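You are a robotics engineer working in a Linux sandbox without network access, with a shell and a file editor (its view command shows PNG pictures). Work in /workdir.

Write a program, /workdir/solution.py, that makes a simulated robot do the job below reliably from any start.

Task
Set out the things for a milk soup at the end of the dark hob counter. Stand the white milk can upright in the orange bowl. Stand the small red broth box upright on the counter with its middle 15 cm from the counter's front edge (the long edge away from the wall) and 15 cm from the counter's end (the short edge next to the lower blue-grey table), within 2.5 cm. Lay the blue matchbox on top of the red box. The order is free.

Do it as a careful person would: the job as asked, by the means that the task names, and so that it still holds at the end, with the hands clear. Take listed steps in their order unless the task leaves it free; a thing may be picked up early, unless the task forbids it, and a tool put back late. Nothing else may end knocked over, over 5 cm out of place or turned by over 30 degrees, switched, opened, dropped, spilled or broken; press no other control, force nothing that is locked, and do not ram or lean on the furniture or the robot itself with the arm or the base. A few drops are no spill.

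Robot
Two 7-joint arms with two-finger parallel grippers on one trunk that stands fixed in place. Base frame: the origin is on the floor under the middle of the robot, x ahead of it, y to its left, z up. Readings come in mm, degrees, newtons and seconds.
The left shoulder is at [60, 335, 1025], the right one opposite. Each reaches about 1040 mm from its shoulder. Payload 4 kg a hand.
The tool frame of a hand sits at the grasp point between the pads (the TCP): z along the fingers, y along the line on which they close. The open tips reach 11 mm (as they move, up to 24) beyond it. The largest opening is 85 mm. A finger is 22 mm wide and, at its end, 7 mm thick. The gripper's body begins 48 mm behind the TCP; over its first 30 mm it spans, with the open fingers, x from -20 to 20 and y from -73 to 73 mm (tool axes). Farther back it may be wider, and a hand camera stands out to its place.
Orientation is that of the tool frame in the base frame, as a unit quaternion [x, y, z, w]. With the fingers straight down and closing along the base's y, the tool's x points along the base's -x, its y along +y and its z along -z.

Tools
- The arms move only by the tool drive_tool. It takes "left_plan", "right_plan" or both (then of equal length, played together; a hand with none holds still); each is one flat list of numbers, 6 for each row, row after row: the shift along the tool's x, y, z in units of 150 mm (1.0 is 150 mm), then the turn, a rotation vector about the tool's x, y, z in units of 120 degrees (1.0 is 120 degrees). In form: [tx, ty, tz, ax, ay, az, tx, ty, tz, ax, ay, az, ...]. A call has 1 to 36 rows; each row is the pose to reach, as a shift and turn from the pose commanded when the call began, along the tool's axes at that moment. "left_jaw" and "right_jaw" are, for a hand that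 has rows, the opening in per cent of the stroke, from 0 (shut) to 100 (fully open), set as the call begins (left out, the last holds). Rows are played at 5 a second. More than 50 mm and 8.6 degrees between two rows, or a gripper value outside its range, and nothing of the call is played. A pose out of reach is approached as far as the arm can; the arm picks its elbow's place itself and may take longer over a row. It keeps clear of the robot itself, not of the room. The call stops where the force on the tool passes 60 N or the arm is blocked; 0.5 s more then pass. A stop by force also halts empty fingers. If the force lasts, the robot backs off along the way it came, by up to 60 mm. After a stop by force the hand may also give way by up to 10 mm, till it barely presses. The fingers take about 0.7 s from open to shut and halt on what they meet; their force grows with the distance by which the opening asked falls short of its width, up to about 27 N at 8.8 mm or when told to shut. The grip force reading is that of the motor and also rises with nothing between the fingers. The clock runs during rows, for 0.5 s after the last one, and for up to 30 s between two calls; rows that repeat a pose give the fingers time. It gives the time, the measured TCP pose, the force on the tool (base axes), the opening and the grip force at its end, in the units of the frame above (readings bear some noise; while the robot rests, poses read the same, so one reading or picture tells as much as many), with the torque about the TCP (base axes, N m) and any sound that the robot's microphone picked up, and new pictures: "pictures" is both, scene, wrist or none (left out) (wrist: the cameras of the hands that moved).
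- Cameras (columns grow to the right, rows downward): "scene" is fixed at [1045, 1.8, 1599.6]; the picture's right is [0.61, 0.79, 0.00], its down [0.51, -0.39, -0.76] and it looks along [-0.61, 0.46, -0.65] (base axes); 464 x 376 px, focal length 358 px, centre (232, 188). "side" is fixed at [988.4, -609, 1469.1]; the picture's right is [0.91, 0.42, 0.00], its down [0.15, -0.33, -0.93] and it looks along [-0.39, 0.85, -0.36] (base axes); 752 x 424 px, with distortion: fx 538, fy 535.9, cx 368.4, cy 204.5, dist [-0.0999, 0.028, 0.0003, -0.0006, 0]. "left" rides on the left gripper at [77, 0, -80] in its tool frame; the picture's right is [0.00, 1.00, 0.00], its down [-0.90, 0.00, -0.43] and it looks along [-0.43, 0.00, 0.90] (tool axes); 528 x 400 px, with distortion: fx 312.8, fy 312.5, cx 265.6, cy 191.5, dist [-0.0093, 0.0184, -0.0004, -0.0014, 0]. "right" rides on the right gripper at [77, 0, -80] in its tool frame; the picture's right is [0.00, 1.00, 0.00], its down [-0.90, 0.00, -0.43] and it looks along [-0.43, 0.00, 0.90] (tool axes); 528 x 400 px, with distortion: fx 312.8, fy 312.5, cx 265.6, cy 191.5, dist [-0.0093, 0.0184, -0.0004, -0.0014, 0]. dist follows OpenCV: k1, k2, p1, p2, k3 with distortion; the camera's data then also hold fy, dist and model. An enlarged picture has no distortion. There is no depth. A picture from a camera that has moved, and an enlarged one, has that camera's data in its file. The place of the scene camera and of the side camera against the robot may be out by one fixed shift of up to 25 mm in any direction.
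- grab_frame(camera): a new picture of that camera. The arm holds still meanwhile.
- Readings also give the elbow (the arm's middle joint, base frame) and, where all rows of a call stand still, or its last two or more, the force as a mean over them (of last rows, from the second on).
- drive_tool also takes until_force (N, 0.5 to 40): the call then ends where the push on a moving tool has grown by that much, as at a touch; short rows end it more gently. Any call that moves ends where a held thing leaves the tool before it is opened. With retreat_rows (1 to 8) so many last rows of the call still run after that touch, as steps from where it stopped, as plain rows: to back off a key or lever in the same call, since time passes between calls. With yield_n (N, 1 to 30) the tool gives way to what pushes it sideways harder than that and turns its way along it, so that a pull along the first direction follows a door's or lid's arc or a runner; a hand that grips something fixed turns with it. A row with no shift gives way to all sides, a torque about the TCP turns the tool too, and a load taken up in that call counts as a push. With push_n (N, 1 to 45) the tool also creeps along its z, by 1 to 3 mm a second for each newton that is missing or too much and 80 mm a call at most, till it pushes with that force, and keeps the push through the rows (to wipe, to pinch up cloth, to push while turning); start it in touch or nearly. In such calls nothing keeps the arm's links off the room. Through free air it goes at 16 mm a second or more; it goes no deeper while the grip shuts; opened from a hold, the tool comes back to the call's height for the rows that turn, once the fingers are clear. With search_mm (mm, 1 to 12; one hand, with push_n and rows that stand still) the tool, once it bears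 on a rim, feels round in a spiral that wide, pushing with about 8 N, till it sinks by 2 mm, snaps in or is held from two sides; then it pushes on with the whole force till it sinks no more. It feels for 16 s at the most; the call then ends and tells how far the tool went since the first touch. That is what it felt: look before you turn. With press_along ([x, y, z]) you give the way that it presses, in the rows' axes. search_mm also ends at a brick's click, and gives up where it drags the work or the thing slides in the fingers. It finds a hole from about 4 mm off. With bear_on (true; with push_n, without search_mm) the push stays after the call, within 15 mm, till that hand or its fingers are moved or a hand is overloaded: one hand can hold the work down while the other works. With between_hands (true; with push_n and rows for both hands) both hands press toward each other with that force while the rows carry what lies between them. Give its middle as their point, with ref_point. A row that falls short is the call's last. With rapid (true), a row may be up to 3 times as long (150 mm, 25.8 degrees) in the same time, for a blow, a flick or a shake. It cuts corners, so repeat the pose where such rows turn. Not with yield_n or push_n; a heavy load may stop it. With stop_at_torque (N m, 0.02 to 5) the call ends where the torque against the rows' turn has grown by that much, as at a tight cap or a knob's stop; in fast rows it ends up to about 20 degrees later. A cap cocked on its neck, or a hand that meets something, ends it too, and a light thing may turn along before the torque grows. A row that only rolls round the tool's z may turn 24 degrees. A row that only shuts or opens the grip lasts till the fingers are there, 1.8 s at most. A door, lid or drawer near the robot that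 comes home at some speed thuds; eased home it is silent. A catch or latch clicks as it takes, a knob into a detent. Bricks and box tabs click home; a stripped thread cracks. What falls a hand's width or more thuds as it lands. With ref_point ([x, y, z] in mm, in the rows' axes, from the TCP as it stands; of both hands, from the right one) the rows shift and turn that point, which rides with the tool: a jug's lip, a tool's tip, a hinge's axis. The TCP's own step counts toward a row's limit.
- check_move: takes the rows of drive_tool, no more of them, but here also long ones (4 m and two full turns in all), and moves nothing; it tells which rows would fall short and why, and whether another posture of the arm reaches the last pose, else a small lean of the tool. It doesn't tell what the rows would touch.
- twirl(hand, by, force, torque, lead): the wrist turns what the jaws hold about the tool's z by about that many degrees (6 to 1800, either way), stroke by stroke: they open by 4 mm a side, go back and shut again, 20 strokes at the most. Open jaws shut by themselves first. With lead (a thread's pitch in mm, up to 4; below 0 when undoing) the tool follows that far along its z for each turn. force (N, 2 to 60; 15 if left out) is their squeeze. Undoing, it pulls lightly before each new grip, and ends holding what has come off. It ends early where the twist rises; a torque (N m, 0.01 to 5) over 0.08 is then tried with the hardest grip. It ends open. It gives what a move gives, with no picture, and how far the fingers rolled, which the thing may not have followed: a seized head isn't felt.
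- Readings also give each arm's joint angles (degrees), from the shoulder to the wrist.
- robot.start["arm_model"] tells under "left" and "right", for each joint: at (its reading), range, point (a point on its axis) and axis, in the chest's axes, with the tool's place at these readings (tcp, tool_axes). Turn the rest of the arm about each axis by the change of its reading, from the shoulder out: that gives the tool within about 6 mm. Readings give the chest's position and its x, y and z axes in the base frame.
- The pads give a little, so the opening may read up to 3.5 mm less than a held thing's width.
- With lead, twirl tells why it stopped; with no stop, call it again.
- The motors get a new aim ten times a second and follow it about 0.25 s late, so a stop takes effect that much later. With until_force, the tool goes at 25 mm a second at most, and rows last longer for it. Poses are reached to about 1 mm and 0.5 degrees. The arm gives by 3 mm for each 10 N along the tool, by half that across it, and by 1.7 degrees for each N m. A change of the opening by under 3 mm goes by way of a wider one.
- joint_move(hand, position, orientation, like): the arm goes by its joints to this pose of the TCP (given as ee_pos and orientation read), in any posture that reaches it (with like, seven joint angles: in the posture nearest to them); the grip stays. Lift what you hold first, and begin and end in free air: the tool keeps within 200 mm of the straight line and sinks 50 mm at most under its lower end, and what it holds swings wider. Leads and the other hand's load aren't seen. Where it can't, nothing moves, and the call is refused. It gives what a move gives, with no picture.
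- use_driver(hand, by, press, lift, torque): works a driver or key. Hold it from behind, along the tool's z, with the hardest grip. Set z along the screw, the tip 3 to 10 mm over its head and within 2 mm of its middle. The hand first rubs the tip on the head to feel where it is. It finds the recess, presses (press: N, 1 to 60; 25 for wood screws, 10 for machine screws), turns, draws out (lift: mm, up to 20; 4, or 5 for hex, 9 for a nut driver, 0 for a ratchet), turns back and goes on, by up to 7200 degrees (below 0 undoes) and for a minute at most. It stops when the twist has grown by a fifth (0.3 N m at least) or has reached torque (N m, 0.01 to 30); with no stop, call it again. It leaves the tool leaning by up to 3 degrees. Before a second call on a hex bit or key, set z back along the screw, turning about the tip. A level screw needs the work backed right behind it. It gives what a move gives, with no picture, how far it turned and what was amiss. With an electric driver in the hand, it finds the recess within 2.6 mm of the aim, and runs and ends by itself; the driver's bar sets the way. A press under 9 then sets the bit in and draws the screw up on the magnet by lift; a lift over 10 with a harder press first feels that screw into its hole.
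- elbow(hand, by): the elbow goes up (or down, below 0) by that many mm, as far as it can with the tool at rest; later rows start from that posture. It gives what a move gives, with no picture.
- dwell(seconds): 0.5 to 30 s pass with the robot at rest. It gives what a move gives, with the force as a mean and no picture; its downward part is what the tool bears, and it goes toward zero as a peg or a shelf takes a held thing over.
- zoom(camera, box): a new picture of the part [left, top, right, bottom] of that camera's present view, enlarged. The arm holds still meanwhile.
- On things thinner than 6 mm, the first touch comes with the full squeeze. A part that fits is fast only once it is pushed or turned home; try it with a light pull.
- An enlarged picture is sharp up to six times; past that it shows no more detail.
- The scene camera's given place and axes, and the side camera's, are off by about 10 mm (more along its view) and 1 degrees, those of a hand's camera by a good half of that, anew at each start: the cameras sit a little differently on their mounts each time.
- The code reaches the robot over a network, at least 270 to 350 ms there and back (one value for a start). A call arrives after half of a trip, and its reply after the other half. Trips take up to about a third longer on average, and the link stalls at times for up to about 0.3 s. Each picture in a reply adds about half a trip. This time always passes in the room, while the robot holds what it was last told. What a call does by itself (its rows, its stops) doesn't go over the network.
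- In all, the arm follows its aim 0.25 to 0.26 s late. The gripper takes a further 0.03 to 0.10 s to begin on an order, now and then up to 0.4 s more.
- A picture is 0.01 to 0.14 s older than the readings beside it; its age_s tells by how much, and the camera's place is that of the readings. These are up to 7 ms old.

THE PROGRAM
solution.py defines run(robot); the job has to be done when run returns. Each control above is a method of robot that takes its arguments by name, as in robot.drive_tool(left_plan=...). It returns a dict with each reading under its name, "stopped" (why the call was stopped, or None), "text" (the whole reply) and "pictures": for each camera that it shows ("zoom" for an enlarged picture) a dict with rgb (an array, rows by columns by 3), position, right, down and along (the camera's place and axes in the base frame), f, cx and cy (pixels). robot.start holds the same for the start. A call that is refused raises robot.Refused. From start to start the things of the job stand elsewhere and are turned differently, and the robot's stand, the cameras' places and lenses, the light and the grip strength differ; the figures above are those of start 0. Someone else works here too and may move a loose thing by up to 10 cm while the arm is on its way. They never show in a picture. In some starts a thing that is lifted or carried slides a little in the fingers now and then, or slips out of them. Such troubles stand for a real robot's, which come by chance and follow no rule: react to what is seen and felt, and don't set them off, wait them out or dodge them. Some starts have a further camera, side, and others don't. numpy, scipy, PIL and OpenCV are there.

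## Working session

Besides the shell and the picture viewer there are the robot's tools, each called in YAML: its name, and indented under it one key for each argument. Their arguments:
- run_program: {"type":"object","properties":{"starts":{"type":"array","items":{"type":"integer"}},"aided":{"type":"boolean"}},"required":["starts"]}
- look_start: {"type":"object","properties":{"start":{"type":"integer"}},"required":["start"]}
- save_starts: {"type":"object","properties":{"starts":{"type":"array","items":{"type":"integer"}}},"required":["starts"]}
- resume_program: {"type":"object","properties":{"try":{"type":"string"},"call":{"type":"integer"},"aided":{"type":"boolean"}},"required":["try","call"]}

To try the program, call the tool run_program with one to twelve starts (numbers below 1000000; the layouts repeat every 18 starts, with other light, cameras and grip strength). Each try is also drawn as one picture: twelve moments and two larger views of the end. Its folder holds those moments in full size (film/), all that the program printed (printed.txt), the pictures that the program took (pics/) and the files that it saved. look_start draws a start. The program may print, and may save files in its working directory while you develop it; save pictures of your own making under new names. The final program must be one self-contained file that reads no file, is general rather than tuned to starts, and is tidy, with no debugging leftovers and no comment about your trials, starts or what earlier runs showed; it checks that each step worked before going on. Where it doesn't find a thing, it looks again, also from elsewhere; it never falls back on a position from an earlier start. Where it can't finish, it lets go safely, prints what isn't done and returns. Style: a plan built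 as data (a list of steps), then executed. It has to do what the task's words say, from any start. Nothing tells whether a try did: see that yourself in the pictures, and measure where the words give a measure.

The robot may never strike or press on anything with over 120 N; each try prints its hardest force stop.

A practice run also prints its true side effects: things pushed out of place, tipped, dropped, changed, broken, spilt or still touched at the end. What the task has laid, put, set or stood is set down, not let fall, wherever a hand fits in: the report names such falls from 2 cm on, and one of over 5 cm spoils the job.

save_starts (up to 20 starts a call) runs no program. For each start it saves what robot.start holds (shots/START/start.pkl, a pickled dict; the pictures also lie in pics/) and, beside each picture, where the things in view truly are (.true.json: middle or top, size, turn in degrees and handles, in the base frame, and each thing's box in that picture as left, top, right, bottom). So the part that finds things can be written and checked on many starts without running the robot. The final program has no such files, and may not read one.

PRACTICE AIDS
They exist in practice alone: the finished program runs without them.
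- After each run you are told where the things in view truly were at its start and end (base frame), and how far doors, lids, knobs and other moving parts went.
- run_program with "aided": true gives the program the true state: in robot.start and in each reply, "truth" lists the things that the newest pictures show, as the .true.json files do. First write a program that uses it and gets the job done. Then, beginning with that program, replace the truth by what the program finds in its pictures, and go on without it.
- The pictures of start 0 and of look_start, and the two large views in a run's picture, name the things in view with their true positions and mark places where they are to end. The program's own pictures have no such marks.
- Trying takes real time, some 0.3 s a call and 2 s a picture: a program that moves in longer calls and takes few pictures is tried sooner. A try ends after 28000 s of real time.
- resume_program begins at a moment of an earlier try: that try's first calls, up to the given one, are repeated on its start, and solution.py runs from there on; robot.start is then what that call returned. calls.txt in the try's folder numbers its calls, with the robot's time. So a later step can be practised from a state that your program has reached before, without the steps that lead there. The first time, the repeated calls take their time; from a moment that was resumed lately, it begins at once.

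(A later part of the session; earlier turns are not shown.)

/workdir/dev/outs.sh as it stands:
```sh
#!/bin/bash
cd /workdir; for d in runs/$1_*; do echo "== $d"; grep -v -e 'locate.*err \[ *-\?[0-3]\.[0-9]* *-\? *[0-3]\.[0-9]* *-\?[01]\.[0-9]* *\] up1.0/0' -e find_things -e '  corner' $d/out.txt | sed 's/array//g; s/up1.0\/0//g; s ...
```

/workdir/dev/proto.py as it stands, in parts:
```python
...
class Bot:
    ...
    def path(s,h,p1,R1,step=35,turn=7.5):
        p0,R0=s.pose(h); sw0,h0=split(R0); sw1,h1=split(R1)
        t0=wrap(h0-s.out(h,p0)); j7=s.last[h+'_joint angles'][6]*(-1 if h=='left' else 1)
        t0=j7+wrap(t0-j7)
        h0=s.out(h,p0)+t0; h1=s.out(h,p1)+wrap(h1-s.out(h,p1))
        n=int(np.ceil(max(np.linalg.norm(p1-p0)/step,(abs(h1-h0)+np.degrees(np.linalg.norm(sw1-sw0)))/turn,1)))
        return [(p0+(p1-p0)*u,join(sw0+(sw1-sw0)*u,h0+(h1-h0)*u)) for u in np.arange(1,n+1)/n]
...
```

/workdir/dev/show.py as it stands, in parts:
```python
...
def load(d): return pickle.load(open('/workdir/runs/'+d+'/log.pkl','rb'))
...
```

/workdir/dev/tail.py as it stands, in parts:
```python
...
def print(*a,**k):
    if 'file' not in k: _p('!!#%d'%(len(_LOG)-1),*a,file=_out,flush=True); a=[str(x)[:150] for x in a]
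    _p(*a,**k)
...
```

run_program:
  starts: [420445,779953,694124,31003,32007,33010,34012,36015,37016]
  aided: true

```text
start 420445: the program ran to its end; ended at 390 s after 144 calls; force stops 0; side effects: none; picture: runs/022_start420445/film.png
truly, at the start (base frame, mm): evaporated milk can middle [723.0, -200.0, 950.0], turned 150.0 degrees; melamine bowl middle [855.0, -43.0, 931.0], turned 102.0 degrees; broth cube box middle [744.0, 89.0, 925.0], turned -180.0 degrees; hob counter end top top [620.0, -20.0, 900.0], turned -180.0 degrees; safety match box middle [626.0, 109.0, 908.0], turned -71.0 degrees; utensil caddy middle [430.0, -620.0, 790.0], turned -180.0 degrees
truly, at the end (base frame, mm): evaporated milk can middle [853.0, -43.0, 954.0], turned 165.0 degrees; melamine bowl middle [854.0, -43.0, 931.0], turned 102.0 degrees; broth cube box middle [485.0, -102.0, 925.0], turned 135.0 degrees; hob counter end top top [620.0, -20.0, 900.0], turned -180.0 degrees; safety match box middle [484.0, -103.0, 958.0], turned -45.0 degrees; far hob right knob middle [570.0, 542.0, 917.0], turned to 0.0 degrees (shut 0.0, open 160.0); far hob left knob middle [570.0, 638.0, 917.0], turned to 0.0 degrees (shut 0.0, open 160.0); utensil caddy middle [430.0, -620.0, 790.0], turned -180.0 degrees
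truly, parts that move: far hob right knob turns from 0 (shut) to 160 (open) degrees: 0 at the start, 0 to 0 on the way, 0 at the end; far hob left knob turns from 0 (shut) to 160 (open) degrees: 0 at the start, 0 to 0 on the way, 0 at the end
Done: the can stands in the bowl, the broth box on its spot and the matchbox lies on top.

start 779953: the program ran to its end; ended at 429 s after 145 calls; force stops 0; side effects: none; picture: runs/022_start779953/film.png
truly, at the start (base frame, mm): evaporated milk can middle [802.0, -195.0, 950.0], turned -95.0 degrees; melamine bowl middle [623.0, -90.0, 931.0], turned 87.0 degrees; broth cube box middle [589.0, 61.0, 925.0], turned -180.0 degrees; hob counter end top top [620.0, -20.0, 900.0], turned -180.0 degrees; safety match box middle [498.0, 47.0, 908.0], turned 72.0 degrees
truly, at the end (base frame, mm): evaporated milk can middle [623.0, -90.0, 954.0], turned -65.0 degrees; melamine bowl middle [623.0, -90.0, 931.0], turned 87.0 degrees; broth cube box middle [484.0, -99.0, 925.0], turned -120.0 degrees; hob counter end top top [620.0, -20.0, 900.0], turned -180.0 degrees; safety match box middle [485.0, -99.0, 958.0], turned 60.0 degrees; far hob right knob middle [570.0, 542.0, 917.0], turned to 0.0 degrees (shut 0.0, open 160.0); far hob left knob middle [570.0, 638.0, 917.0], turned to 0.0 degrees (shut 0.0, open 160.0); utensil caddy middle [430.0, -620.0, 790.0], turned -180.0 degrees
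truly, parts that move: far hob right knob turns from 0 (shut) to 160 (open) degrees: 0 at the start, 0 to 0 on the way, 0 at the end; far hob left knob turns from 0 (shut) to 160 (open) degrees: 0 at the start, 0 to 0 on the way, 0 at the end
Done: the can stands in the bowl, the broth box on its spot and the matchbox lies on top.

start 694124: the program ran to its end; ended at 460 s after 155 calls; force stops 0; side effects: none; picture: runs/022_start694124/film.png
truly, at the start (base frame, mm): evaporated milk can middle [784.0, -198.0, 950.0], turned -153.0 degrees; melamine bowl middle [681.0, -50.0, 931.0], turned 180.0 degrees; broth cube box middle [677.0, 74.0, 925.0], turned 180.0 degrees; hob counter end top top [670.0, -20.0, 900.0], turned 180.0 degrees; safety match box middle [458.0, 93.0, 908.0], turned -170.0 degrees; agar powder box middle [811.0, 100.0, 950.0], turned 180.0 degrees
truly, at the end (base frame, mm): evaporated milk can middle [683.0, -47.0, 954.0], turned -123.0 degrees; melamine bowl middle [682.0, -48.0, 931.0], turned 180.0 degrees; broth cube box middle [534.0, -100.0, 925.0], turned -180.0 degrees; hob counter end top top [670.0, -20.0, 900.0], turned 180.0 degrees; safety match box middle [535.0, -100.0, 958.0], turned 180.0 degrees; far hob right knob middle [620.0, 541.0, 917.0], turned to 0.0 degrees (shut 0.0, open 160.0); far hob left knob middle [620.0, 638.0, 917.0], turned to 0.0 degrees (shut 0.0, open 160.0); utensil caddy middle [480.0, -620.0, 790.0], turned 180.0 degrees
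truly, parts that move: far hob right knob turns from 0 (shut) to 160 (open) degrees: 0 at the start, 0 to 0 on the way, 0 at the end; far hob left knob turns from 0 (shut) to 160 (open) degrees: 0 at the start, 0 to 0 on the way, 0 at the end
Setback in put broth spot: the red broth box has moved
Done: the can stands in the bowl, the broth box on its spot and the matchbox lies on top.

start 31003: the program ran to its end; ended at 593 s after 201 calls; force stops 0; side effects: none; picture: runs/022_start31003/film.png
truly, at the start (base frame, mm): evaporated milk can middle [895.0, -164.0, 950.0], turned -127.0 degrees; melamine bowl middle [684.0, -87.0, 931.0], turned 69.0 degrees; broth cube box middle [574.0, 52.0, 925.0], turned 180.0 degrees; hob counter end top top [670.0, -20.0, 900.0], turned 180.0 degrees; safety match box middle [489.0, 55.0, 908.0], turned 94.0 degrees
truly, at the end (base frame, mm): evaporated milk can middle [683.0, -87.0, 954.0], turned -132.0 degrees; melamine bowl middle [684.0, -87.0, 931.0], turned 69.0 degrees; broth cube box middle [530.0, -98.0, 925.0], turned -150.0 degrees; hob counter end top top [670.0, -20.0, 900.0], turned 180.0 degrees; safety match box middle [531.0, -97.0, 958.0], turned 31.0 degrees; far hob right knob middle [620.0, 541.0, 917.0], turned to 0.0 degrees (shut 0.0, open 160.0); far hob left knob middle [620.0, 638.0, 917.0], turned to 0.0 degrees (shut 0.0, open 160.0); utensil caddy middle [480.0, -620.0, 790.0], turned 180.0 degrees
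truly, parts that move: far hob right knob turns from 0 (shut) to 160 (open) degrees: 0 at the start, 0 to 0 on the way, 0 at the end; far hob left knob turns from 0 (shut) to 160 (open) degrees: 0 at the start, 0 to 0 on the way, 0 at the end
Setback in put can bowl: the white milk can has moved
Setback in put can bowl: the right hand fell short by 12 mm and 1 degrees
Setback in put can bowl: the right hand was stopped: stopped in row 4 (right hand): the held thing left the tool; the commanded pose is now the measur
Setback in put match broth: the right hand was stopped: stopped in row 14 (right hand): the held thing left the tool; the commanded pose is now the me
Done: the can stands in the bowl, the broth box on its spot and the matchbox lies on top.

start 32007: the program ran to its end; ended at 460 s after 155 calls; force stops 0; side effects: none; picture: runs/022_start32007/film.png
truly, at the start (base frame, mm): evaporated milk can middle [928.0, -210.0, 950.0], turned -100.0 degrees; melamine bowl middle [705.0, -219.0, 931.0], turned 43.0 degrees; broth cube box middle [684.0, 31.0, 925.0], turned 180.0 degrees; hob counter end top top [620.0, -70.0, 900.0], turned 180.0 degrees; safety match box middle [516.0, 60.0, 908.0], turned 126.0 degrees
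truly, at the end (base frame, mm): evaporated milk can middle [704.0, -220.0, 954.0], turned -145.0 degrees; melamine bowl middle [705.0, -219.0, 931.0], turned 43.0 degrees; broth cube box middle [483.0, -148.0, 925.0], turned -105.0 degrees; hob counter end top top [620.0, -70.0, 900.0], turned 180.0 degrees; safety match box middle [481.0, -149.0, 958.0], turned 74.0 degrees; far hob left knob middle [570.0, 588.0, 917.0], turned to 0.0 degrees (shut 0.0, open 160.0); far hob right knob middle [570.0, 491.0, 917.0], turned to 0.0 degrees (shut 0.0, open 160.0); utensil caddy middle [430.0, -670.0, 790.0], turned 180.0 degrees
truly, parts that move: far hob right knob turns from 0 (shut) to 160 (open) degrees: 0 at the start, 0 to 0 on the way, 0 at the end; far hob left knob turns from 0 (shut) to 160 (open) degrees: 0 at the start, 0 to 0 on the way, 0 at the end
Done: the can stands in the bowl, the broth box on its spot and the matchbox lies on top.

start 33010: the program ran to its end; ended at 419 s after 148 calls; force stops 0; side effects: none; picture: runs/022_start33010/film.png
truly, at the start (base frame, mm): evaporated milk can middle [774.0, -112.0, 950.0], turned -38.0 degrees; melamine bowl middle [623.0, 0.0, 931.0], turned 180.0 degrees; broth cube box middle [554.0, 129.0, 925.0], turned 180.0 degrees; hob counter end top top [620.0, 30.0, 900.0], turned 180.0 degrees; safety match box middle [469.0, 152.0, 908.0], turned 143.0 degrees; agar powder box middle [753.0, 150.0, 950.0], turned 180.0 degrees
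truly, at the end (base frame, mm): evaporated milk can middle [624.0, 1.0, 954.0], turned -52.0 degrees; melamine bowl middle [623.0, 0.0, 931.0], turned 180.0 degrees; broth cube box middle [479.0, -52.0, 925.0], turned -136.0 degrees; hob counter end top top [620.0, 30.0, 900.0], turned 180.0 degrees; safety match box middle [479.0, -52.0, 958.0], turned -136.0 degrees; utensil caddy middle [430.0, -570.0, 790.0], turned 180.0 degrees; mesh food cover middle [740.0, -630.0, 868.0], turned 180.0 degrees
truly, parts that move: far hob right knob turns from 0 (shut) to 160 (open) degrees: 0 at the start, 0 to 0 on the way, 0 at the end; far hob left knob turns from 0 (shut) to 160 (open) degrees: 0 at the start, 0 to 0 on the way, 0 at the end
Done: the can stands in the bowl, the broth box on its spot and the matchbox lies on top.

start 34012: the program ran to its end; ended at 433 s after 152 calls; force stops 0; side effects: none; picture: runs/022_start34012/film.png
truly, at the start (base frame, mm): evaporated milk can middle [947.0, -110.0, 950.0], turned -100.0 degrees; melamine bowl middle [738.0, -88.0, 931.0], turned -6.0 degrees; broth cube box middle [749.0, 141.0, 925.0], turned 180.0 degrees; hob counter end top top [670.0, 30.0, 900.0], turned 180.0 degrees; safety match box middle [559.0, 159.0, 908.0], turned 142.0 degrees
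truly, at the end (base frame, mm): evaporated milk can middle [738.0, -89.0, 954.0], turned -130.0 degrees; melamine bowl middle [738.0, -88.0, 931.0], turned -6.0 degrees; broth cube box middle [535.0, -51.0, 925.0], turned 135.0 degrees; hob counter end top top [670.0, 30.0, 900.0], turned 180.0 degrees; safety match box middle [535.0, -50.0, 958.0], turned 135.0 degrees; far hob right knob middle [620.0, 591.0, 917.0], turned to 0.0 degrees (shut 0.0, open 160.0); utensil caddy middle [480.0, -570.0, 790.0], turned 180.0 degrees
truly, parts that move: far hob right knob turns from 0 (shut) to 160 (open) degrees: 0 at the start, 0 to 0 on the way, 0 at the end
Done: the can stands in the bowl, the broth box on its spot and the matchbox lies on top.

start 36015: the program ran to its end; ended at 550 s after 188 calls; force stops 0; side effects: none; picture: runs/022_start36015/film.png
truly, at the start (base frame, mm): evaporated milk can middle [848.0, -253.0, 950.0], turned 119.0 degrees; melamine bowl middle [624.0, -77.0, 931.0], turned -106.0 degrees; broth cube box middle [687.0, 62.0, 925.0], turned -180.0 degrees; hob counter end top top [620.0, -70.0, 900.0], turned -180.0 degrees; safety match box middle [513.0, 57.0, 908.0], turned 28.0 degrees
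truly, at the end (base frame, mm): evaporated milk can middle [623.0, -77.0, 954.0], turned 147.0 degrees; melamine bowl middle [623.0, -77.0, 931.0], turned -105.0 degrees; broth cube box middle [483.0, -150.0, 925.0], turned 150.0 degrees; safety match box middle [484.0, -150.0, 958.0], turned -31.0 degrees; far hob left knob middle [570.0, 588.0, 917.0], turned to 0.0 degrees (shut 0.0, open 160.0); far hob right knob middle [570.0, 492.0, 917.0], turned to 0.0 degrees (shut 0.0, open 160.0); utensil caddy middle [430.0, -670.0, 790.0], turned -180.0 degrees
truly, parts that move: far hob right knob turns from 0 (shut) to 160 (open) degrees: 0 at the start, 0 to 0 on the way, 0 at the end; far hob left knob turns from 0 (shut) to 160 (open) degrees: 0 at the start, 0 to 0 on the way, 0 at the end
Setback in put can bowl: the white milk can met something 22 mm too high
Done: the can stands in the bowl, the broth box on its spot and the matchbox lies on top.

start 37016: the program ran to its end; ended at 496 s after 174 calls; force stops 0; side effects: none; picture: runs/022_start37016/film.png
truly, at the start (base frame, mm): evaporated milk can middle [784.0, -198.0, 950.0], turned -153.0 degrees; melamine bowl middle [681.0, -50.0, 931.0], turned 180.0 degrees; broth cube box middle [677.0, 74.0, 925.0], turned 180.0 degrees; hob counter end top top [670.0, -20.0, 900.0], turned 180.0 degrees; safety match box middle [458.0, 93.0, 908.0], turned -170.0 degrees
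truly, at the end (base frame, mm): evaporated milk can middle [680.0, -51.0, 954.0], turned -123.0 degrees; melamine bowl middle [680.0, -51.0, 931.0], turned 180.0 degrees; broth cube box middle [531.0, -99.0, 925.0], turned 165.0 degrees; hob counter end top top [670.0, -20.0, 900.0], turned 180.0 degrees; safety match box middle [531.0, -99.0, 958.0], turned 166.0 degrees; far hob right knob middle [620.0, 541.0, 917.0], turned to 0.0 degrees (shut 0.0, open 160.0); far hob left knob middle [620.0, 638.0, 917.0], turned to 0.0 degrees (shut 0.0, open 160.0); utensil caddy middle [480.0, -620.0, 790.0], turned 180.0 degrees
truly, parts that move: far hob right knob turns from 0 (shut) to 160 (open) degrees: 0 at the start, 0 to 0 on the way, 0 at the end; far hob left knob turns from 0 (shut) to 160 (open) degrees: 0 at the start, 0 to 0 on the way, 0 at the end
Setback in put match broth: the red broth box has moved
Done: the can stands in the bowl, the broth box on its spot and the matchbox lies on top.
```

```bash
cd /workdir; dev/outs.sh 022 | cut -c1-150 | grep -v -e calibrate -e feel_counter
```

```text
== runs/022_start31003
#9 t31 locate ('bowl', 'left', 'err [-12.3   7.4   0. ] ') 
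#11 t36 locate ('broth', 'left', 'err [-12.4   5.2   0. ] ') 
#13 t42 locate ('match', 'left', 'err [-13.9  -2.7   0. ] ') 
#50 t164 find_corner corner err [0.5 2.5 0.3] 0.0 
#66 t231 best_move can right w74 tilt 45>45 off [-2.  -0.5 22.1] strain 0.0 0.1 crowd 0.0 0.0 
!!#70 Setback in put can bowl: the white milk can has moved
#72 t254 recover  
#78 t270 best_move can right w74 tilt 75>75 off [-2.8  0.8 32.8] strain 0.8 0.2 crowd 0.0 0.0 
#88 t297 watch_load ('can', 'slid 0', 'err [-3.3  1.3  0.6] ') 
#88 t297 stopover 259 from goal, 52 from start 
---- slid on purpose can 33 0
!!#93 Setback in put can bowl: the right hand fell short by 12 mm and 1 degrees
!!#94 Setback in put can bowl: the right hand was stopped: stopped in row 4 (right hand): the held thing left the tool; the commanded pose is now the 
#96 t322 recover  
#101 t340 best_move can right w74 tilt 52>52 off [-2.4  0.  25.8] strain 0.6 0.1 crowd 0.0 0.0 
#110 t358 watch_load ('can', 'slid 0', 'err [-1.2  0.1  0.3] ') 
#110 t358 stopover 144 from goal, 122 from start 
#112 t363 watch_load ('can', 'slid 0', 'err [-1.   0.   2.5] ') 
#115 t370 watch_load ('can', 'slid 8', 'err [-1.6 -0.1 -0.2] up1.0/1') 
#118 t376 watch_load ('can', 'slid 8', 'err [-0.7  0.2  0.4] up1.0/1') 
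#118 t376 lower 0.6 
#126 t396 best_move broth right w30 tilt 10>10 off [-0.8  0.   4.4] strain 0.1 0.0 crowd 0.0 0.0 
#134 t415 watch_load ('broth', 'slid 0', 'err [0.4 0.6 0.8] ') 
#136 t420 watch_load ('broth', 'slid 9', 'err [ 0.1  0.5 -1.5] up1.0/2') 
#139 t425 watch_load ('broth', 'slid 7', 'err [-0.2  0.2 -0.2] up1.0/2') 
#139 t425 lower 1.0 
#148 t452 best_move match right w36 tilt -0>-0 off [ 0. -0. 24.] strain 0.1 0.0 crowd 0.0 1.8 
#158 t479 watch_load ('match', 'slid 0', 'err [ 0.3  0.1 -0.9] ') 
#158 t479 stopover 86 from goal, 73 from start 
!!#159 Setback in put match broth: the right hand was stopped: stopped in row 14 (right hand): the held thing left the tool; the commanded pose is now
#161 t493 recover  
#165 t502 best_move match right w36 tilt 0>-0 off [ 0.  -0.  25.5] strain 0.0 0.0 crowd 0.3 0.9 
#175 t529 watch_load ('match', 'slid 0', 'err [-1.8 -1.   1.1] ') 
#175 t529 stopover 86 from goal, 0 from start 
#177 t532 watch_load ('match', 'slid 0', 'err [-2.3 -1.8  0.5] ') 
#180 t538 watch_load ('match', 'slid 0', 'err [-1.9 -1.7  1.4] up1.0/1') 
#183 t544 watch_load ('match', 'slid 0', 'err [-2.8 -1.2  1.3] up1.0/1') 
#183 t544 lower 1.5 
!!#201 Done: the can stands in the bowl, the broth box on its spot and the matchbox lies on top.
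peak MB 269 cpu 105
== runs/022_start32007
#52 t170 find_corner corner err [2.5 1.5 0.2] 0.0 
#67 t234 best_move can right w74 tilt 52>52 off [-2.1 -1.2 25.8] strain 0.4 0.1 crowd 0.0 0.0 
#76 t252 watch_load ('can', 'slid 0', 'err [-0.3  0.6  0.7] ') 
#76 t252 stopover 149 from goal, 75 from start 
#78 t257 watch_load ('can', 'slid 0', 'err [0.5 0.3 1.5] ') 
---- slid on purpose can 33 74
#86 t281 watch_load ('can', 'slid 32', 'err [0.4 0.5 1.3] ') 
#89 t286 watch_load ('can', 'slid 32', 'err [-0.3 -0.3  1.6] ') 
#89 t286 lower 1.6 
#97 t306 best_move broth right w30 tilt 30>30 off [-3.   0.   5.2] strain 0.1 0.2 crowd 0.0 0.0 
#105 t323 watch_load ('broth', 'slid 0', 'err [-0.5  0.1 -2.1] ') 
#107 t329 watch_load ('broth', 'slid 0', 'err [-0.5 -1.1 -1.7] ') 
#110 t335 watch_load ('broth', 'slid 0', 'err [-0.4 -0.2 -1.4] ') 
#110 t335 lower -1.4 
#119 t364 best_move match right w36 tilt -0>-0 off [-0.  0. 24.] strain 0.3 0.1 crowd 0.0 1.8 
#129 t392 watch_load ('match', 'slid 0', 'err [-0.7  1.8  0.3] ') 
#129 t392 stopover 97 from goal, 115 from start 
#131 t396 watch_load ('match', 'slid 0', 'err [0.3 1.5 0.1] ') 
#134 t403 watch_load ('match', 'slid 0', 'err [ 0.5  1.6 -0.5] ') 
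#137 t408 watch_load ('match', 'slid 0', 'err [0.9 1.9 0.1] ') 
#137 t408 lower 0.1 
!!#155 Done: the can stands in the bowl, the broth box on its spot and the matchbox lies on top.
peak MB 253 cpu 88
== runs/022_start33010
#10 t37 locate ('bowl', 'right', 'err [4.  1.2 0. ] ') 
#45 t145 find_corner corner err [-3.1  0.4 -2.4] -0.7 
#52 t175 locate ('can', 'right', 'err [ 2.4 -0.6 -2.4] ') 
#62 t214 best_move can left w74 tilt 45>45 off [-1.5  1.5 22.1] strain 0.0 0.1 crowd 0.0 0.0 
#71 t232 watch_load ('can', 'slid 0', 'err [-0.5  0.   0.3] ') 
#71 t232 stopover 149 from goal, 39 from start 
#73 t235 watch_load ('can', 'slid 0', 'err [-0.7  1.1  0.3] ') 
#76 t244 watch_load ('can', 'slid 0', 'err [-0.3  0.6  1.1] ') 
#79 t251 watch_load ('can', 'slid 0', 'err [-0.7  0.5  0.8] ') 
#79 t251 lower 0.9 
#88 t277 best_move broth right w30 tilt 20>20 off [-1.5  0.   4.2] strain 0.1 0.0 crowd 0.0 0.0 
#96 t295 watch_load ('broth', 'slid 0', 'err [0.4 0.3 1.1] ') 
---- slid on purpose broth 20 30
#102 t312 watch_load ('broth', 'slid 21', 'err [ 0.1 -0.1 -0.4] up1.0/1') 
#105 t317 watch_load ('broth', 'slid 22', 'err [ 0.4  0.2 -1.6] ') 
#105 t317 lower -1.4 
#113 t335 best_move match left w36 tilt -0>-0 off [ 0. -0. 24.] strain 0.0 0.3 crowd 0.0 1.8 
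#123 t361 watch_load ('match', 'slid 0', 'err [-0.3  0.3  1.2] ') 
#123 t361 stopover 94 from goal, 111 from start 
#125 t366 watch_load ('match', 'slid 0', 'err [-0.3 -0.4  0.6] up1.0/1') 
#128 t372 watch_load ('match', 'slid 0', 'err [-0.6  0.1  0.8] up1.0/1') 
#131 t377 watch_load ('match', 'slid 0', 'err [-0.2 -0.   1. ] ') 
#131 t377 lower 1.1 
!!#148 Done: the can stands in the bowl, the broth box on its spot and the matchbox lies on top.
peak MB 250 cpu 82
== runs/022_start34012
#10 t33 locate ('bowl', 'right', 'err [-5.9 -1.8  0. ] ') 
#12 t38 locate ('broth', 'right', 'err [-5.4 -2.1  0. ] ') 
#16 t47 locate ('match', 'right', 'err [-5.1 -2.6  0. ] ') 
#47 t148 find_corner corner err [ 3.5  0.5 -0.3] 0.0 
#62 t209 best_move can right w74 tilt 60>60 off [-2.2 -1.3 25.5] strain 1.3 0.0 crowd 0.0 0.0 
#71 t227 watch_load ('can', 'slid 0', 'err [-0.8 -0.4  0.3] ') 
#71 t227 stopover 148 from goal, 61 from start 
#73 t233 watch_load ('can', 'slid 0', 'err [-1.4  0.4  0.5] ') 
#76 t242 watch_load ('can', 'slid 0', 'err [-1.3 -0.1  0.1] ') 
#79 t250 watch_load ('can', 'slid 0', 'err [-1.1 -0.1 -0.1] ') 
#79 t250 lower 0.1 
#87 t268 best_move broth left w30 tilt 20>20 off [-1.5  0.   4.2] strain 0.0 0.0 crowd 0.0 0.0 
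#97 t297 watch_load ('broth', 'slid 0', 'err [-1.3  0.1 -0. ] ') 
#99 t303 watch_load ('broth', 'slid 0', 'err [-1.2  0.7  0.1] ') 
#102 t309 watch_load ('broth', 'slid 0', 'err [-1.1  0.9 -0.2] ') 
#102 t309 lower -0.0 
#111 t334 best_move match left w36 tilt 10>10 off [-4.4  0.  25.1] strain 0.0 0.0 crowd 0.0 2.1 
#121 t360 watch_load ('match', 'slid 0', 'err [-1.1  0.5  0.2] ') 
#121 t360 stopover 89 from goal, 124 from start 
#123 t364 watch_load ('match', 'slid 0', 'err [-0.9  0.5  0.2] ') 
---- slid on purpose match 6 35
#131 t383 watch_load ('match', 'slid 6', 'err [-0.4 -0.2 -0.2] ') 
#134 t388 watch_load ('match', 'slid 6', 'err [-0.1 -0.2  0.1] ') 
#134 t388 lower 0.3 
!!#152 Done: the can stands in the bowl, the broth box on its spot and the matchbox lies on top.
peak MB 254 cpu 85
== runs/022_start36015
#55 t186 find_corner corner err [ 2.5  1.5 -0.3] 0.0 
#73 t261 best_move can right w74 tilt 38>38 off [-1.8  0.5 26.4] strain 0.0 0.1 crowd 0.0 0.0 
---- carrier belief shifted [ -0. -55.   0.]
#82 t279 watch_load ('can', 'slid 0', 'err [-0.7  0.2  0.4] ') 
#82 t279 stopover 149 from goal, 106 from start 
#84 t283 watch_load ('can', 'slid 0', 'err [-0.1 -0.   0. ] ') 
#87 t292 watch_load ('can', 'slid 0', 'err [-0.9  0.3  0.3] ') 
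#89 t296 watch_load ('can', 'slid 0', 'err [-0.3 -0.4 -0.2] ') 
!!#89 Setback in put can bowl: the white milk can met something 22 mm too high
#91 t305 watch_load ('can', 'slid 0', 'err [-1.1  0.4  0.2] ') 
#94 t311 watch_load ('can', 'slid 0', 'err [-0.1 -0.1  0.3] ') 
#94 t311 lower 0.3 
#97 t321 recover  
#103 t337 best_move can right w74 tilt 22>22 off [-1.1  0.  18.8] strain 0.0 0.0 crowd 0.0 0.0 
#113 t362 watch_load ('can', 'slid 0', 'err [0.3 0.4 1.3] ') 
#113 t362 stopover 147 from goal, 39 from start 
#115 t366 watch_load ('can', 'slid 0', 'err [-0.  -0.4  1.2] ') 
#118 t374 watch_load ('can', 'slid 5', 'err [-0.1  0.9  1.1] ') 
#121 t379 watch_load ('can', 'slid 11', 'err [0.3 0.1 1.1] ') 
#121 t379 lower 1.1 
#129 t398 best_move broth right w30 tilt 30>30 off [ 7.5  0.  13. ] strain 0.1 0.2 crowd 0.0 0.0 
#137 t415 watch_load ('broth', 'slid 0', 'err [ 0.  -0.2 -0.1] ') 
#139 t423 watch_load ('broth', 'slid 0', 'err [-0.4  0.5  4.1] up1.0/1') 
#142 t428 watch_load ('broth', 'slid 0', 'err [ 0.3 -0.4  4.4] up1.0/1') 
#142 t428 lower 4.4 
#152 t457 best_move match right w36 tilt -0>-0 off [ 0. -0. 24.] strain 0.0 0.1 crowd 0.0 1.8 
#162 t484 watch_load ('match', 'slid 0', 'err [-0.6 -0.8  0.5] ') 
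#162 t484 stopover 181 from goal, 26 from start 
#164 t489 watch_load ('match', 'slid 0', 'err [-0.5  0.5 -0.3] ') 
#167 t495 watch_load ('match', 'slid 0', 'err [-0.5  0.3  0.5] ') 
#170 t500 watch_load ('match', 'slid 0', 'err [-0.9 -0.1  0. ] ') 
#170 t500 lower 0.0 
!!#188 Done: the can stands in the bowl, the broth box on its spot and the matchbox lies on top.
peak MB 273 cpu 100
== runs/022_start37016
#8 t27 locate ('bowl', 'left', 'err [1.2 4.2 0. ] ') 
#46 t146 find_corner corner err [ 0.5 -0.5 -0.9] 0.0 
#64 t219 best_move can right w74 tilt 30>30 off [-1.5  0.  18.6] strain 0.0 0.0 crowd 0.0 0.0 
#74 t244 watch_load ('can', 'slid 0', 'err [1.1 0.  0.6] ') 
#74 t244 stopover 144 from goal, 38 from start 
#76 t249 watch_load ('can', 'slid 0', 'err [1.9 0.4 0.6] up1.0/1') 
#79 t257 watch_load ('can', 'slid 0', 'err [1.7 1.2 0.5] ') 
#82 t264 watch_load ('can', 'slid 0', 'err [1.  0.7 0.6] ') 
#82 t264 lower 0.6 
#90 t282 best_move broth right w30 tilt 30>30 off [-18.8   0.   32.5] strain 0.1 0.1 crowd 0.5 0.0 
#98 t300 watch_load ('broth', 'slid 0', 'err [-0.5 -0.   0.8] ') 
#100 t306 watch_load ('broth', 'slid 0', 'err [-0.4  0.3  0.4] ') 
#103 t312 watch_load ('broth', 'slid 0', 'err [-0.4  0.6  0.3] ') 
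#103 t312 lower 0.3 
#115 t350 best_move match right w36 tilt -0>-0 off [ 0. -0. 24.] strain 0.1 0.1 crowd 0.0 1.8 
---- carrier belief shifted [-47.6 -27.5   0. ]
#124 t370 watch_load ('match', 'slid 0', 'err [-3.6 -0.5  0.6] ') 
#124 t370 stopover 92 from goal, 129 from start 
#126 t374 watch_load ('match', 'slid 0', 'err [-3.3  0.7 -0.3] ') 
!!#127 Setback in put match broth: the red broth box has moved
#130 t382 watch_load ('match', 'slid 0', 'err [-2.9  0.7  0.4] ') 
#130 t382 lower 0.4 
#134 t395 recover  
#140 t411 best_move match right w36 tilt -0>-0 off [ 0. -0. 24.] strain 0.1 0.1 crowd 0.0 1.8 
#150 t436 watch_load ('match', 'slid 0', 'err [-0.5 -0.3 -0.9] ') 
#150 t436 stopover None 
#153 t442 watch_load ('match', 'slid 0', 'err [-0.3  0.3 -0.7] up1.0/1') 
#156 t448 watch_load ('match', 'slid 0', 'err [-0.4  0.  -0.5] ') 
#156 t448 lower -0.5 
!!#174 Done: the can stands in the bowl, the broth box on its spot and the matchbox lies on top.
peak MB 259 cpu 91
== runs/022_start420445
#48 t147 find_corner corner err [ 2.5 -0.5  0. ] 0.0 
#63 t209 best_move can left w74 tilt 52>52 off [-1.2  2.1 25.8] strain 0.0 0.4 crowd 0.0 0.0 
#72 t227 watch_load ('can', 'slid 0', 'err [ 1.  -0.9  1.9] ') 
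#72 t227 stopover 145 from goal, 60 from start 
#74 t230 watch_load ('can', 'slid 0', 'err [ 1.4 -1.3  0.6] ') 
#77 t239 watch_load ('can', 'slid 0', 'err [ 1.2 -0.8  1.1] ') 
#80 t246 watch_load ('can', 'slid 0', 'err [ 1.  -0.5  1.3] ') 
#80 t246 lower 1.4 
#88 t264 best_move broth left w30 tilt 20>20 off [-1.5  0.   4.2] strain 0.0 0.0 crowd 0.0 0.0 
#96 t282 watch_load ('broth', 'slid 0', 'err [-2.3  0.4 -0.5] ') 
#98 t288 watch_load ('broth', 'slid 0', 'err [-1.4  0.8  6.2] up1.0/2') 
#101 t292 watch_load ('broth', 'slid 0', 'err [-1.6  1.2  5.6] up1.0/3') 
#101 t292 lower 7.7 
#109 t309 best_move match left w36 tilt 10>10 off [ 4.4  0.  25.1] strain 0.1 0.0 crowd 0.0 2.1 
#118 t329 watch_load ('match', 'slid 0', 'err [-0.3 -0.3  1.2] ') 
#118 t329 stopover 84 from goal, 169 from start 
#120 t333 watch_load ('match', 'slid 0', 'err [0.3 0.5 0.3] up1.0/1') 
#123 t341 watch_load ('match', 'slid 0', 'err [ 0.1 -0.2  0.1] ') 
#126 t346 watch_load ('match', 'slid 0', 'err [-0.3 -0.2  1. ] ') 
#126 t346 lower 1.1 
!!#144 Done: the can stands in the bowl, the broth box on its spot and the matchbox lies on top.
peak MB 253 cpu 87
== runs/022_start694124
#43 t146 find_corner corner err [ 3.5 -0.5 -1. ] 0.0 
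#60 t214 best_move can right w74 tilt 30>30 off [-1.5  0.  18.6] strain 0.0 0.0 crowd 0.0 0.0 
#70 t241 watch_load ('can', 'slid 0', 'err [-1.5 -0.1  2. ] ') 
#70 t241 stopover 149 from goal, 30 from start 
#72 t245 watch_load ('can', 'slid 0', 'err [-1.5 -0.9  1.4] ') 
#75 t252 watch_load ('can', 'slid 0', 'err [-1.2 -1.3  1.6] ') 
#78 t258 watch_load ('can', 'slid 5', 'err [-1.6 -0.8  1.9] ') 
#78 t258 lower 2.0 
#86 t276 best_move broth right w30 tilt 30>30 off [-18.8   0.   32.5] strain 0.1 0.1 crowd 1.0 0.0 
!!#90 Setback in put broth spot: the red broth box has moved
#92 t298 recover  
#96 t308 best_move broth right w30 tilt 30>30 off [-3.   0.   5.2] strain 0.1 0.1 crowd 0.0 0.0 
#104 t326 watch_load ('broth', 'slid 0', 'err [ 0.6 -0.4 -0. ] ') 
#106 t332 watch_load ('broth', 'slid 0', 'err [0.6 0.2 0. ] ') 
#109 t338 watch_load ('broth', 'slid 0', 'err [ 0.3 -0.3  0.2] ') 
#109 t338 lower 0.3 
#120 t374 best_move match right w36 tilt -0>-0 off [ 0. -0. 24.] strain 0.1 0.0 crowd 0.0 1.8 
#129 t394 watch_load ('match', 'slid 0', 'err [-1.   0.2 -1.4] ') 
#129 t394 stopover 95 from goal, 112 from start 
#131 t399 watch_load ('match', 'slid 0', 'err [-1.2  0.5 -1.7] ') 
#134 t405 watch_load ('match', 'slid 0', 'err [-1.2  0.1 -2.1] ') 
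#137 t411 watch_load ('match', 'slid 0', 'err [-0.2 -0.4 -1.5] ') 
#137 t411 lower -1.4 
!!#155 Done: the can stands in the bowl, the broth box on its spot and the matchbox lies on top.
peak MB 268 cpu 89
== runs/022_start779953
#11 t37 locate ('bowl', 'left', 'err [-4.   1.8  0. ] ') 
#47 t162 find_corner corner err [ 2.5 -0.5  2.1] 0.0 
#54 t192 locate ('can', 'right', 'err [-3.2 -1.2  2.1] ') 
#62 t224 best_move can right w74 tilt 30>30 off [-1.5  0.  18.6] strain 0.0 0.0 crowd 0.0 0.0 
#71 t242 watch_load ('can', 'slid 0', 'err [-2.3  0.3 -0.6] ') 
#71 t242 stopover 147 from goal, 60 from start 
#73 t246 watch_load ('can', 'slid 0', 'err [-2.7 -1.2 -0.4] ') 
#76 t255 watch_load ('can', 'slid 0', 'err [-2.3 -1.2 -0.3] ') 
#79 t262 watch_load ('can', 'slid 0', 'err [-2.4 -1.2 -0.5] ') 
#79 t262 lower -0.2 
#87 t280 best_move broth right w30 tilt 20>20 off [1.5 0.  4.2] strain 0.1 0.1 crowd 0.0 0.0 
#95 t299 watch_load ('broth', 'slid 0', 'err [-2.   0.5 -0.2] ') 
#97 t305 watch_load ('broth', 'slid 0', 'err [-1.  -1.5  0.4] ') 
#100 t311 watch_load ('broth', 'slid 0', 'err [-0.5 -1.2 -0.1] ') 
#100 t311 lower 0.1 
#109 t338 best_move match right w36 tilt -0>-0 off [ 0. -0. 24.] strain 0.0 0.0 crowd 0.0 1.8 
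#119 t365 watch_load ('match', 'slid 0', 'err [-0.7 -1.5  1.2] ') 
#119 t365 stopover 104 from goal, 43 from start 
#121 t369 watch_load ('match', 'slid 0', 'err [-0.8 -1.   0.5] up1.0/1') 
#124 t375 watch_load ('match', 'slid 0', 'err [-1.1 -1.4  0.6] ') 
#127 t381 watch_load ('match', 'slid 0', 'err [-0.4 -1.7  0.3] ') 
#127 t381 lower 0.6 
!!#145 Done: the can stands in the bowl, the broth box on its spot and the matchbox lies on top.
peak MB 251 cpu 83
```

```bash
cd /workdir; grep -E "corner \[|calibrate|find_corner" runs/022_*/out.txt | cut -c10-110; python - <<'E'
import sys; sys.path.insert(0,'dev')
from show import *
L=load('022_start31003')
for i in range(88,95): print(i,L[i]['call'],L[i].get('right_ee_pos'),L[i].get('right_contact_force'),L[i].get('right_joint angles'),L[i].get('text','')[:300].replace('\n',' '))
E
python dev/show.py 022_start36015:73-89
```

```text
start31003/out.txt:   corner [ 296.5 -250.5  900. ] support 0.64 0.30
start31003/out.txt:#38 t124 calibrate (['left', 'right'], 15, '900.3') cpu25.8
start31003/out.txt:   corner [ 380.5 -250.5  900.3] support 0.86 0.74
start31003/out.txt:   corner [ 380.5 -307.5  900.3] support 0.73 0.38
start31003/out.txt:   corner [ 380.5 -247.5  900.3] support 0.86 0.57
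start31003/out.txt:   corner [ 380.5 -247.5  900.3] support 0.81 0.42
start31003/out.txt:   corner [ 380.5 -247.5  900.3] support 0.85 0.55
start31003/out.txt:#50 t164 find_corner corner err [0.5 2.5 0.3] 0.0 cpu16.2
start32007/out.txt:   corner [ 335.5 -319.5  900. ] support 0.38 0.25
start32007/out.txt:#39 t123 calibrate (['left', 'right'], 15, '900.2') cpu23.5
start32007/out.txt:   corner [ 328.1 -324.5  900.2] support 0.89 0.66
start32007/out.txt:   corner [ 332.5 -298.5  900.2] support 0.87 0.37
start32007/out.txt:   corner [ 332.5 -298.5  900.2] support 0.87 0.44
start32007/out.txt:   corner [ 332.5 -298.5  900.2] support 0.85 0.52
start32007/out.txt:   corner [ 332.5 -298.5  900.2] support 0.87 0.47
start32007/out.txt:#52 t170 find_corner corner err [2.5 1.5 0.2] 0.0 cpu16.3
start33010/out.txt:   corner [ 308.5 -196.5  900. ] support 0.39 0.26
start33010/out.txt:#39 t123 calibrate (['left', 'right'], 15, '897.6') cpu24.9
start33010/out.txt:   corner [ 326.9 -199.6  897.6] support 0.89 0.66
start33010/out.txt:   corner [ 332.5 -199.5  897.6] support 0.89 0.39
start33010/out.txt:   corner [ 326.9 -199.6  897.6] support 0.87 0.54
start33010/out.txt:#45 t145 find_corner corner err [-3.1  0.4 -2.4] -0.7 cpu9.7
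start34012/out.txt:   corner [ 398.5 -235.5  900. ] support 0.75 0.12
start34012/out.txt:#41 t124 calibrate (['left', 'right'], 15, '899.7') cpu26.8
start34012/out.txt:   corner [ 383.5 -196.5  899.7] support 0.89 0.49
start34012/out.txt:   corner [ 383.5 -199.5  899.7] support 0.87 0.56
start34012/out.txt:   corner [ 383.5 -199.5  899.7] support 0.88 0.52
start34012/out.txt:#47 t148 find_corner corner err [ 3.5  0.5 -0.3] 0.0 cpu9.7
start36015/out.txt:   corner [ 275.5 -355.5  900. ] support 0.78 0.20
start36015/out.txt:#42 t138 calibrate (['left', 'right'], 15, '899.7') cpu27.2
start36015/out.txt:   corner [ 332.5 -298.5  899.7] support 0.90 0.50
start36015/out.txt:   corner [ 332.5 -364.5  899.7] support 0.76 0.52
start36015/out.txt:   corner [ 332.5 -295.5  899.7] support 0.90 0.32
start36015/out.txt:   corner [ 332.5 -298.5  899.7] support 0.89 0.53
start36015/out.txt:   corner [ 332.5 -298.5  899.7] support 0.90 0.36
start36015/out.txt:#55 t186 find_corner corner err [ 2.5  1.5 -0.3] 0.0 cpu16.4
start37016/out.txt:   corner [ 396.5 -256.7  900. ] support 0.23 0.18
start37016/out.txt:#40 t125 calibrate (['left', 'right'], 15, '899.1') cpu25.5
start37016/out.txt:   corner [ 380.5 -250.5  899.1] support 0.90 0.58
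start37016/out.txt:   corner [ 380.5 -250.5  899.1] support 0.85 0.45
start37016/out.txt:   corner [ 380.5 -250.5  899.1] support 0.88 0.50
start37016/out.txt:#46 t146 find_corner corner err [ 0.5 -0.5 -0.9] 0.0 cpu8.8
start420445/out.txt:   corner [ 321.1 -253.6  900. ] support 0.90 0.33
start420445/out.txt:#36 t109 calibrate (['left', 'right'], 15, '900.0') cpu25.2
start420445/out.txt:   corner [ 611.5 -247.5  900. ] support 0.08 0.71
start420445/out.txt:   corner [ 332.5 -250.5  900. ] support 0.88 0.53
start420445/out.txt:   corner [ 332.5 -250.5  900. ] support 0.88 0.54
start420445/out.txt:   corner [ 332.5 -250.5  900. ] support 0.86 0.46
start420445/out.txt:   corner [ 332.5 -250.5  900. ] support 0.88 0.52
start420445/out.txt:#48 t147 find_corner corner err [ 2.5 -0.5  0. ] 0.0 cpu15.8
start694124/out.txt:   corner [ 281.5 -271.5  900. ] support 0.65 0.42
start694124/out.txt:#37 t122 calibrate (['left', 'right'], 15, '899.0') cpu26.2
start694124/out.txt:   corner [ 383.5 -247.5  899. ] support 0.90 0.62
start694124/out.txt:   corner [ 383.5 -250.5  899. ] support 0.90 0.50
start694124/out.txt:   corner [ 383.5 -250.5  899. ] support 0.90 0.53
start694124/out.txt:#43 t146 find_corner corner err [ 3.5 -0.5 -1. ] 0.0 cpu9.9
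start779953/out.txt:   corner [ 309.2 -145.9  900. ] support 0.82 0.01
start779953/out.txt:#40 t130 calibrate (['left', 'right'], 15, '902.1') cpu28.0
start779953/out.txt:   corner [ 332.5 -250.5  902.1] support 0.91 0.70
start779953/out.txt:   corner [ 332.5 -250.5  902.1] support 0.86 0.35
start779953/out.txt:   corner [ 332.5 -250.5  902.1] support 0.89 0.56
start779953/out.txt:#47 t162 find_corner corner err [ 2.5 -0.5  2.1] 0.0 cpu9.8
88 ('grab_frame', {'camera': 'right'}) None None None taken
89 ('drive_tool', {'until_force': 3}) [977.7, -174.6, 983.4] [-0.1, 0.1, -2.4] [24.5, 66.3, 11.9, 48.5, 90.0, 29.6, -112.2] t: 300.9 left_ee_pos: [414.5, 582.6, 1157.7] left_orientation: [0.954, 0.3, 0.0, 0.001] left_contact_force: [0.6, -0.2, -0.6] left_ft_torque: [-0.02, -0.01, 0.04] left_finger_gap: 85.1 left_finger_force: 0.0 left_joint angles: [-47.4, 18.2, -18.2, 65.0, 5.5, 97.6, -4.1] left_elbow: [142.4, 430.0, 14
90 ('drive_tool', {'right_jaw': 100.0}) [976.5, -175.0, 983.3] [-0.2, -0.1, -0.4] [24.6, 66.2, 12.1, 48.9, 90.4, 29.5, -112.7] t: 303.1 left_ee_pos: [414.4, 582.6, 1157.7] left_orientation: [0.954, 0.3, 0.0, 0.001] left_contact_force: [0.1, 0.6, -1.0] left_mean force: [-0.14, 0.04, 0.05] left_ft_torque: [0.01, 0.04, -0.02] left_finger_gap: 85.1 left_finger_force: 0.0 left_joint angles: [-47.4, 18.2, -18.2, 65.0, 5.5, 97.6, 
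91 ('drive_tool', {}) [976.7, -174.9, 1015.9] [0.2, 0.7, 0.4] [23.8, 63.8, 10.0, 47.8, 86.7, 30.1, -106.1] t: 306.4 left_ee_pos: [414.4, 582.6, 1157.7] left_orientation: [0.954, 0.3, 0.0, 0.001] left_contact_force: [-1.0, 0.4, 0.5] left_mean force: [0.09, 0.07, 0.02] left_ft_torque: [-0.01, 0.0, 0.01] left_finger_gap: 85.1 left_finger_force: 0.1 left_joint angles: [-47.4, 18.2, -18.2, 65.0, 5.5, 97.6, -4
92 ('drive_tool', {'right_jaw': 0.0}) [976.7, -175.6, 1016.7] [-0.2, -1.5, 2.4] [23.8, 63.8, 10.2, 47.9, 86.9, 30.1, -106.4] t: 309.1 left_ee_pos: [414.3, 582.6, 1157.7] left_orientation: [0.954, 0.3, 0.0, 0.001] left_contact_force: [-0.2, -1.1, -0.7] left_mean force: [0.13, -0.1, 0.11] left_ft_torque: [-0.01, -0.01, 0.02] left_finger_gap: 85.1 left_finger_force: 0.0 left_joint angles: [-47.4, 18.2, -18.2, 65.0, 5.5, 97.6
93 ('drive_tool', {}) [930.2, -161.0, 1016.4] [4.8, -1.8, 9.7] [29.8, 58.4, 15.9, 62.3, 98.0, 30.3, -124.1] t: 312.2 left_ee_pos: [414.2, 582.6, 1157.8] left_orientation: [0.954, 0.3, 0.0, 0.001] left_contact_force: [-0.6, -0.6, -0.1] left_mean force: [0.05, 0.06, 0.12] left_ft_torque: [-0.01, -0.01, 0.03] left_finger_gap: 85.1 left_finger_force: 0.1 left_joint angles: [-47.4, 18.2, -18.1, 65.0, 5.5, 97.6
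94 ('drive_tool', {}) [927.6, -159.8, 1016.8] [-0.1, -0.3, 0.6] [29.5, 57.7, 14.9, 62.2, 95.3, 29.9, -120.7] t: 313.8 left_ee_pos: [414.3, 582.6, 1157.7] left_orientation: [0.954, 0.3, 0.0, 0.001] left_contact_force: [-0.3, 0.1, 0.2] left_ft_torque: [0.05, -0.02, -0.01] left_finger_gap: 85.1 left_finger_force: 0.2 left_joint angles: [-47.4, 18.2, -18.1, 65.0, 5.5, 97.6, -4.1] left_elbow: [142.4, 430.0, 142
```

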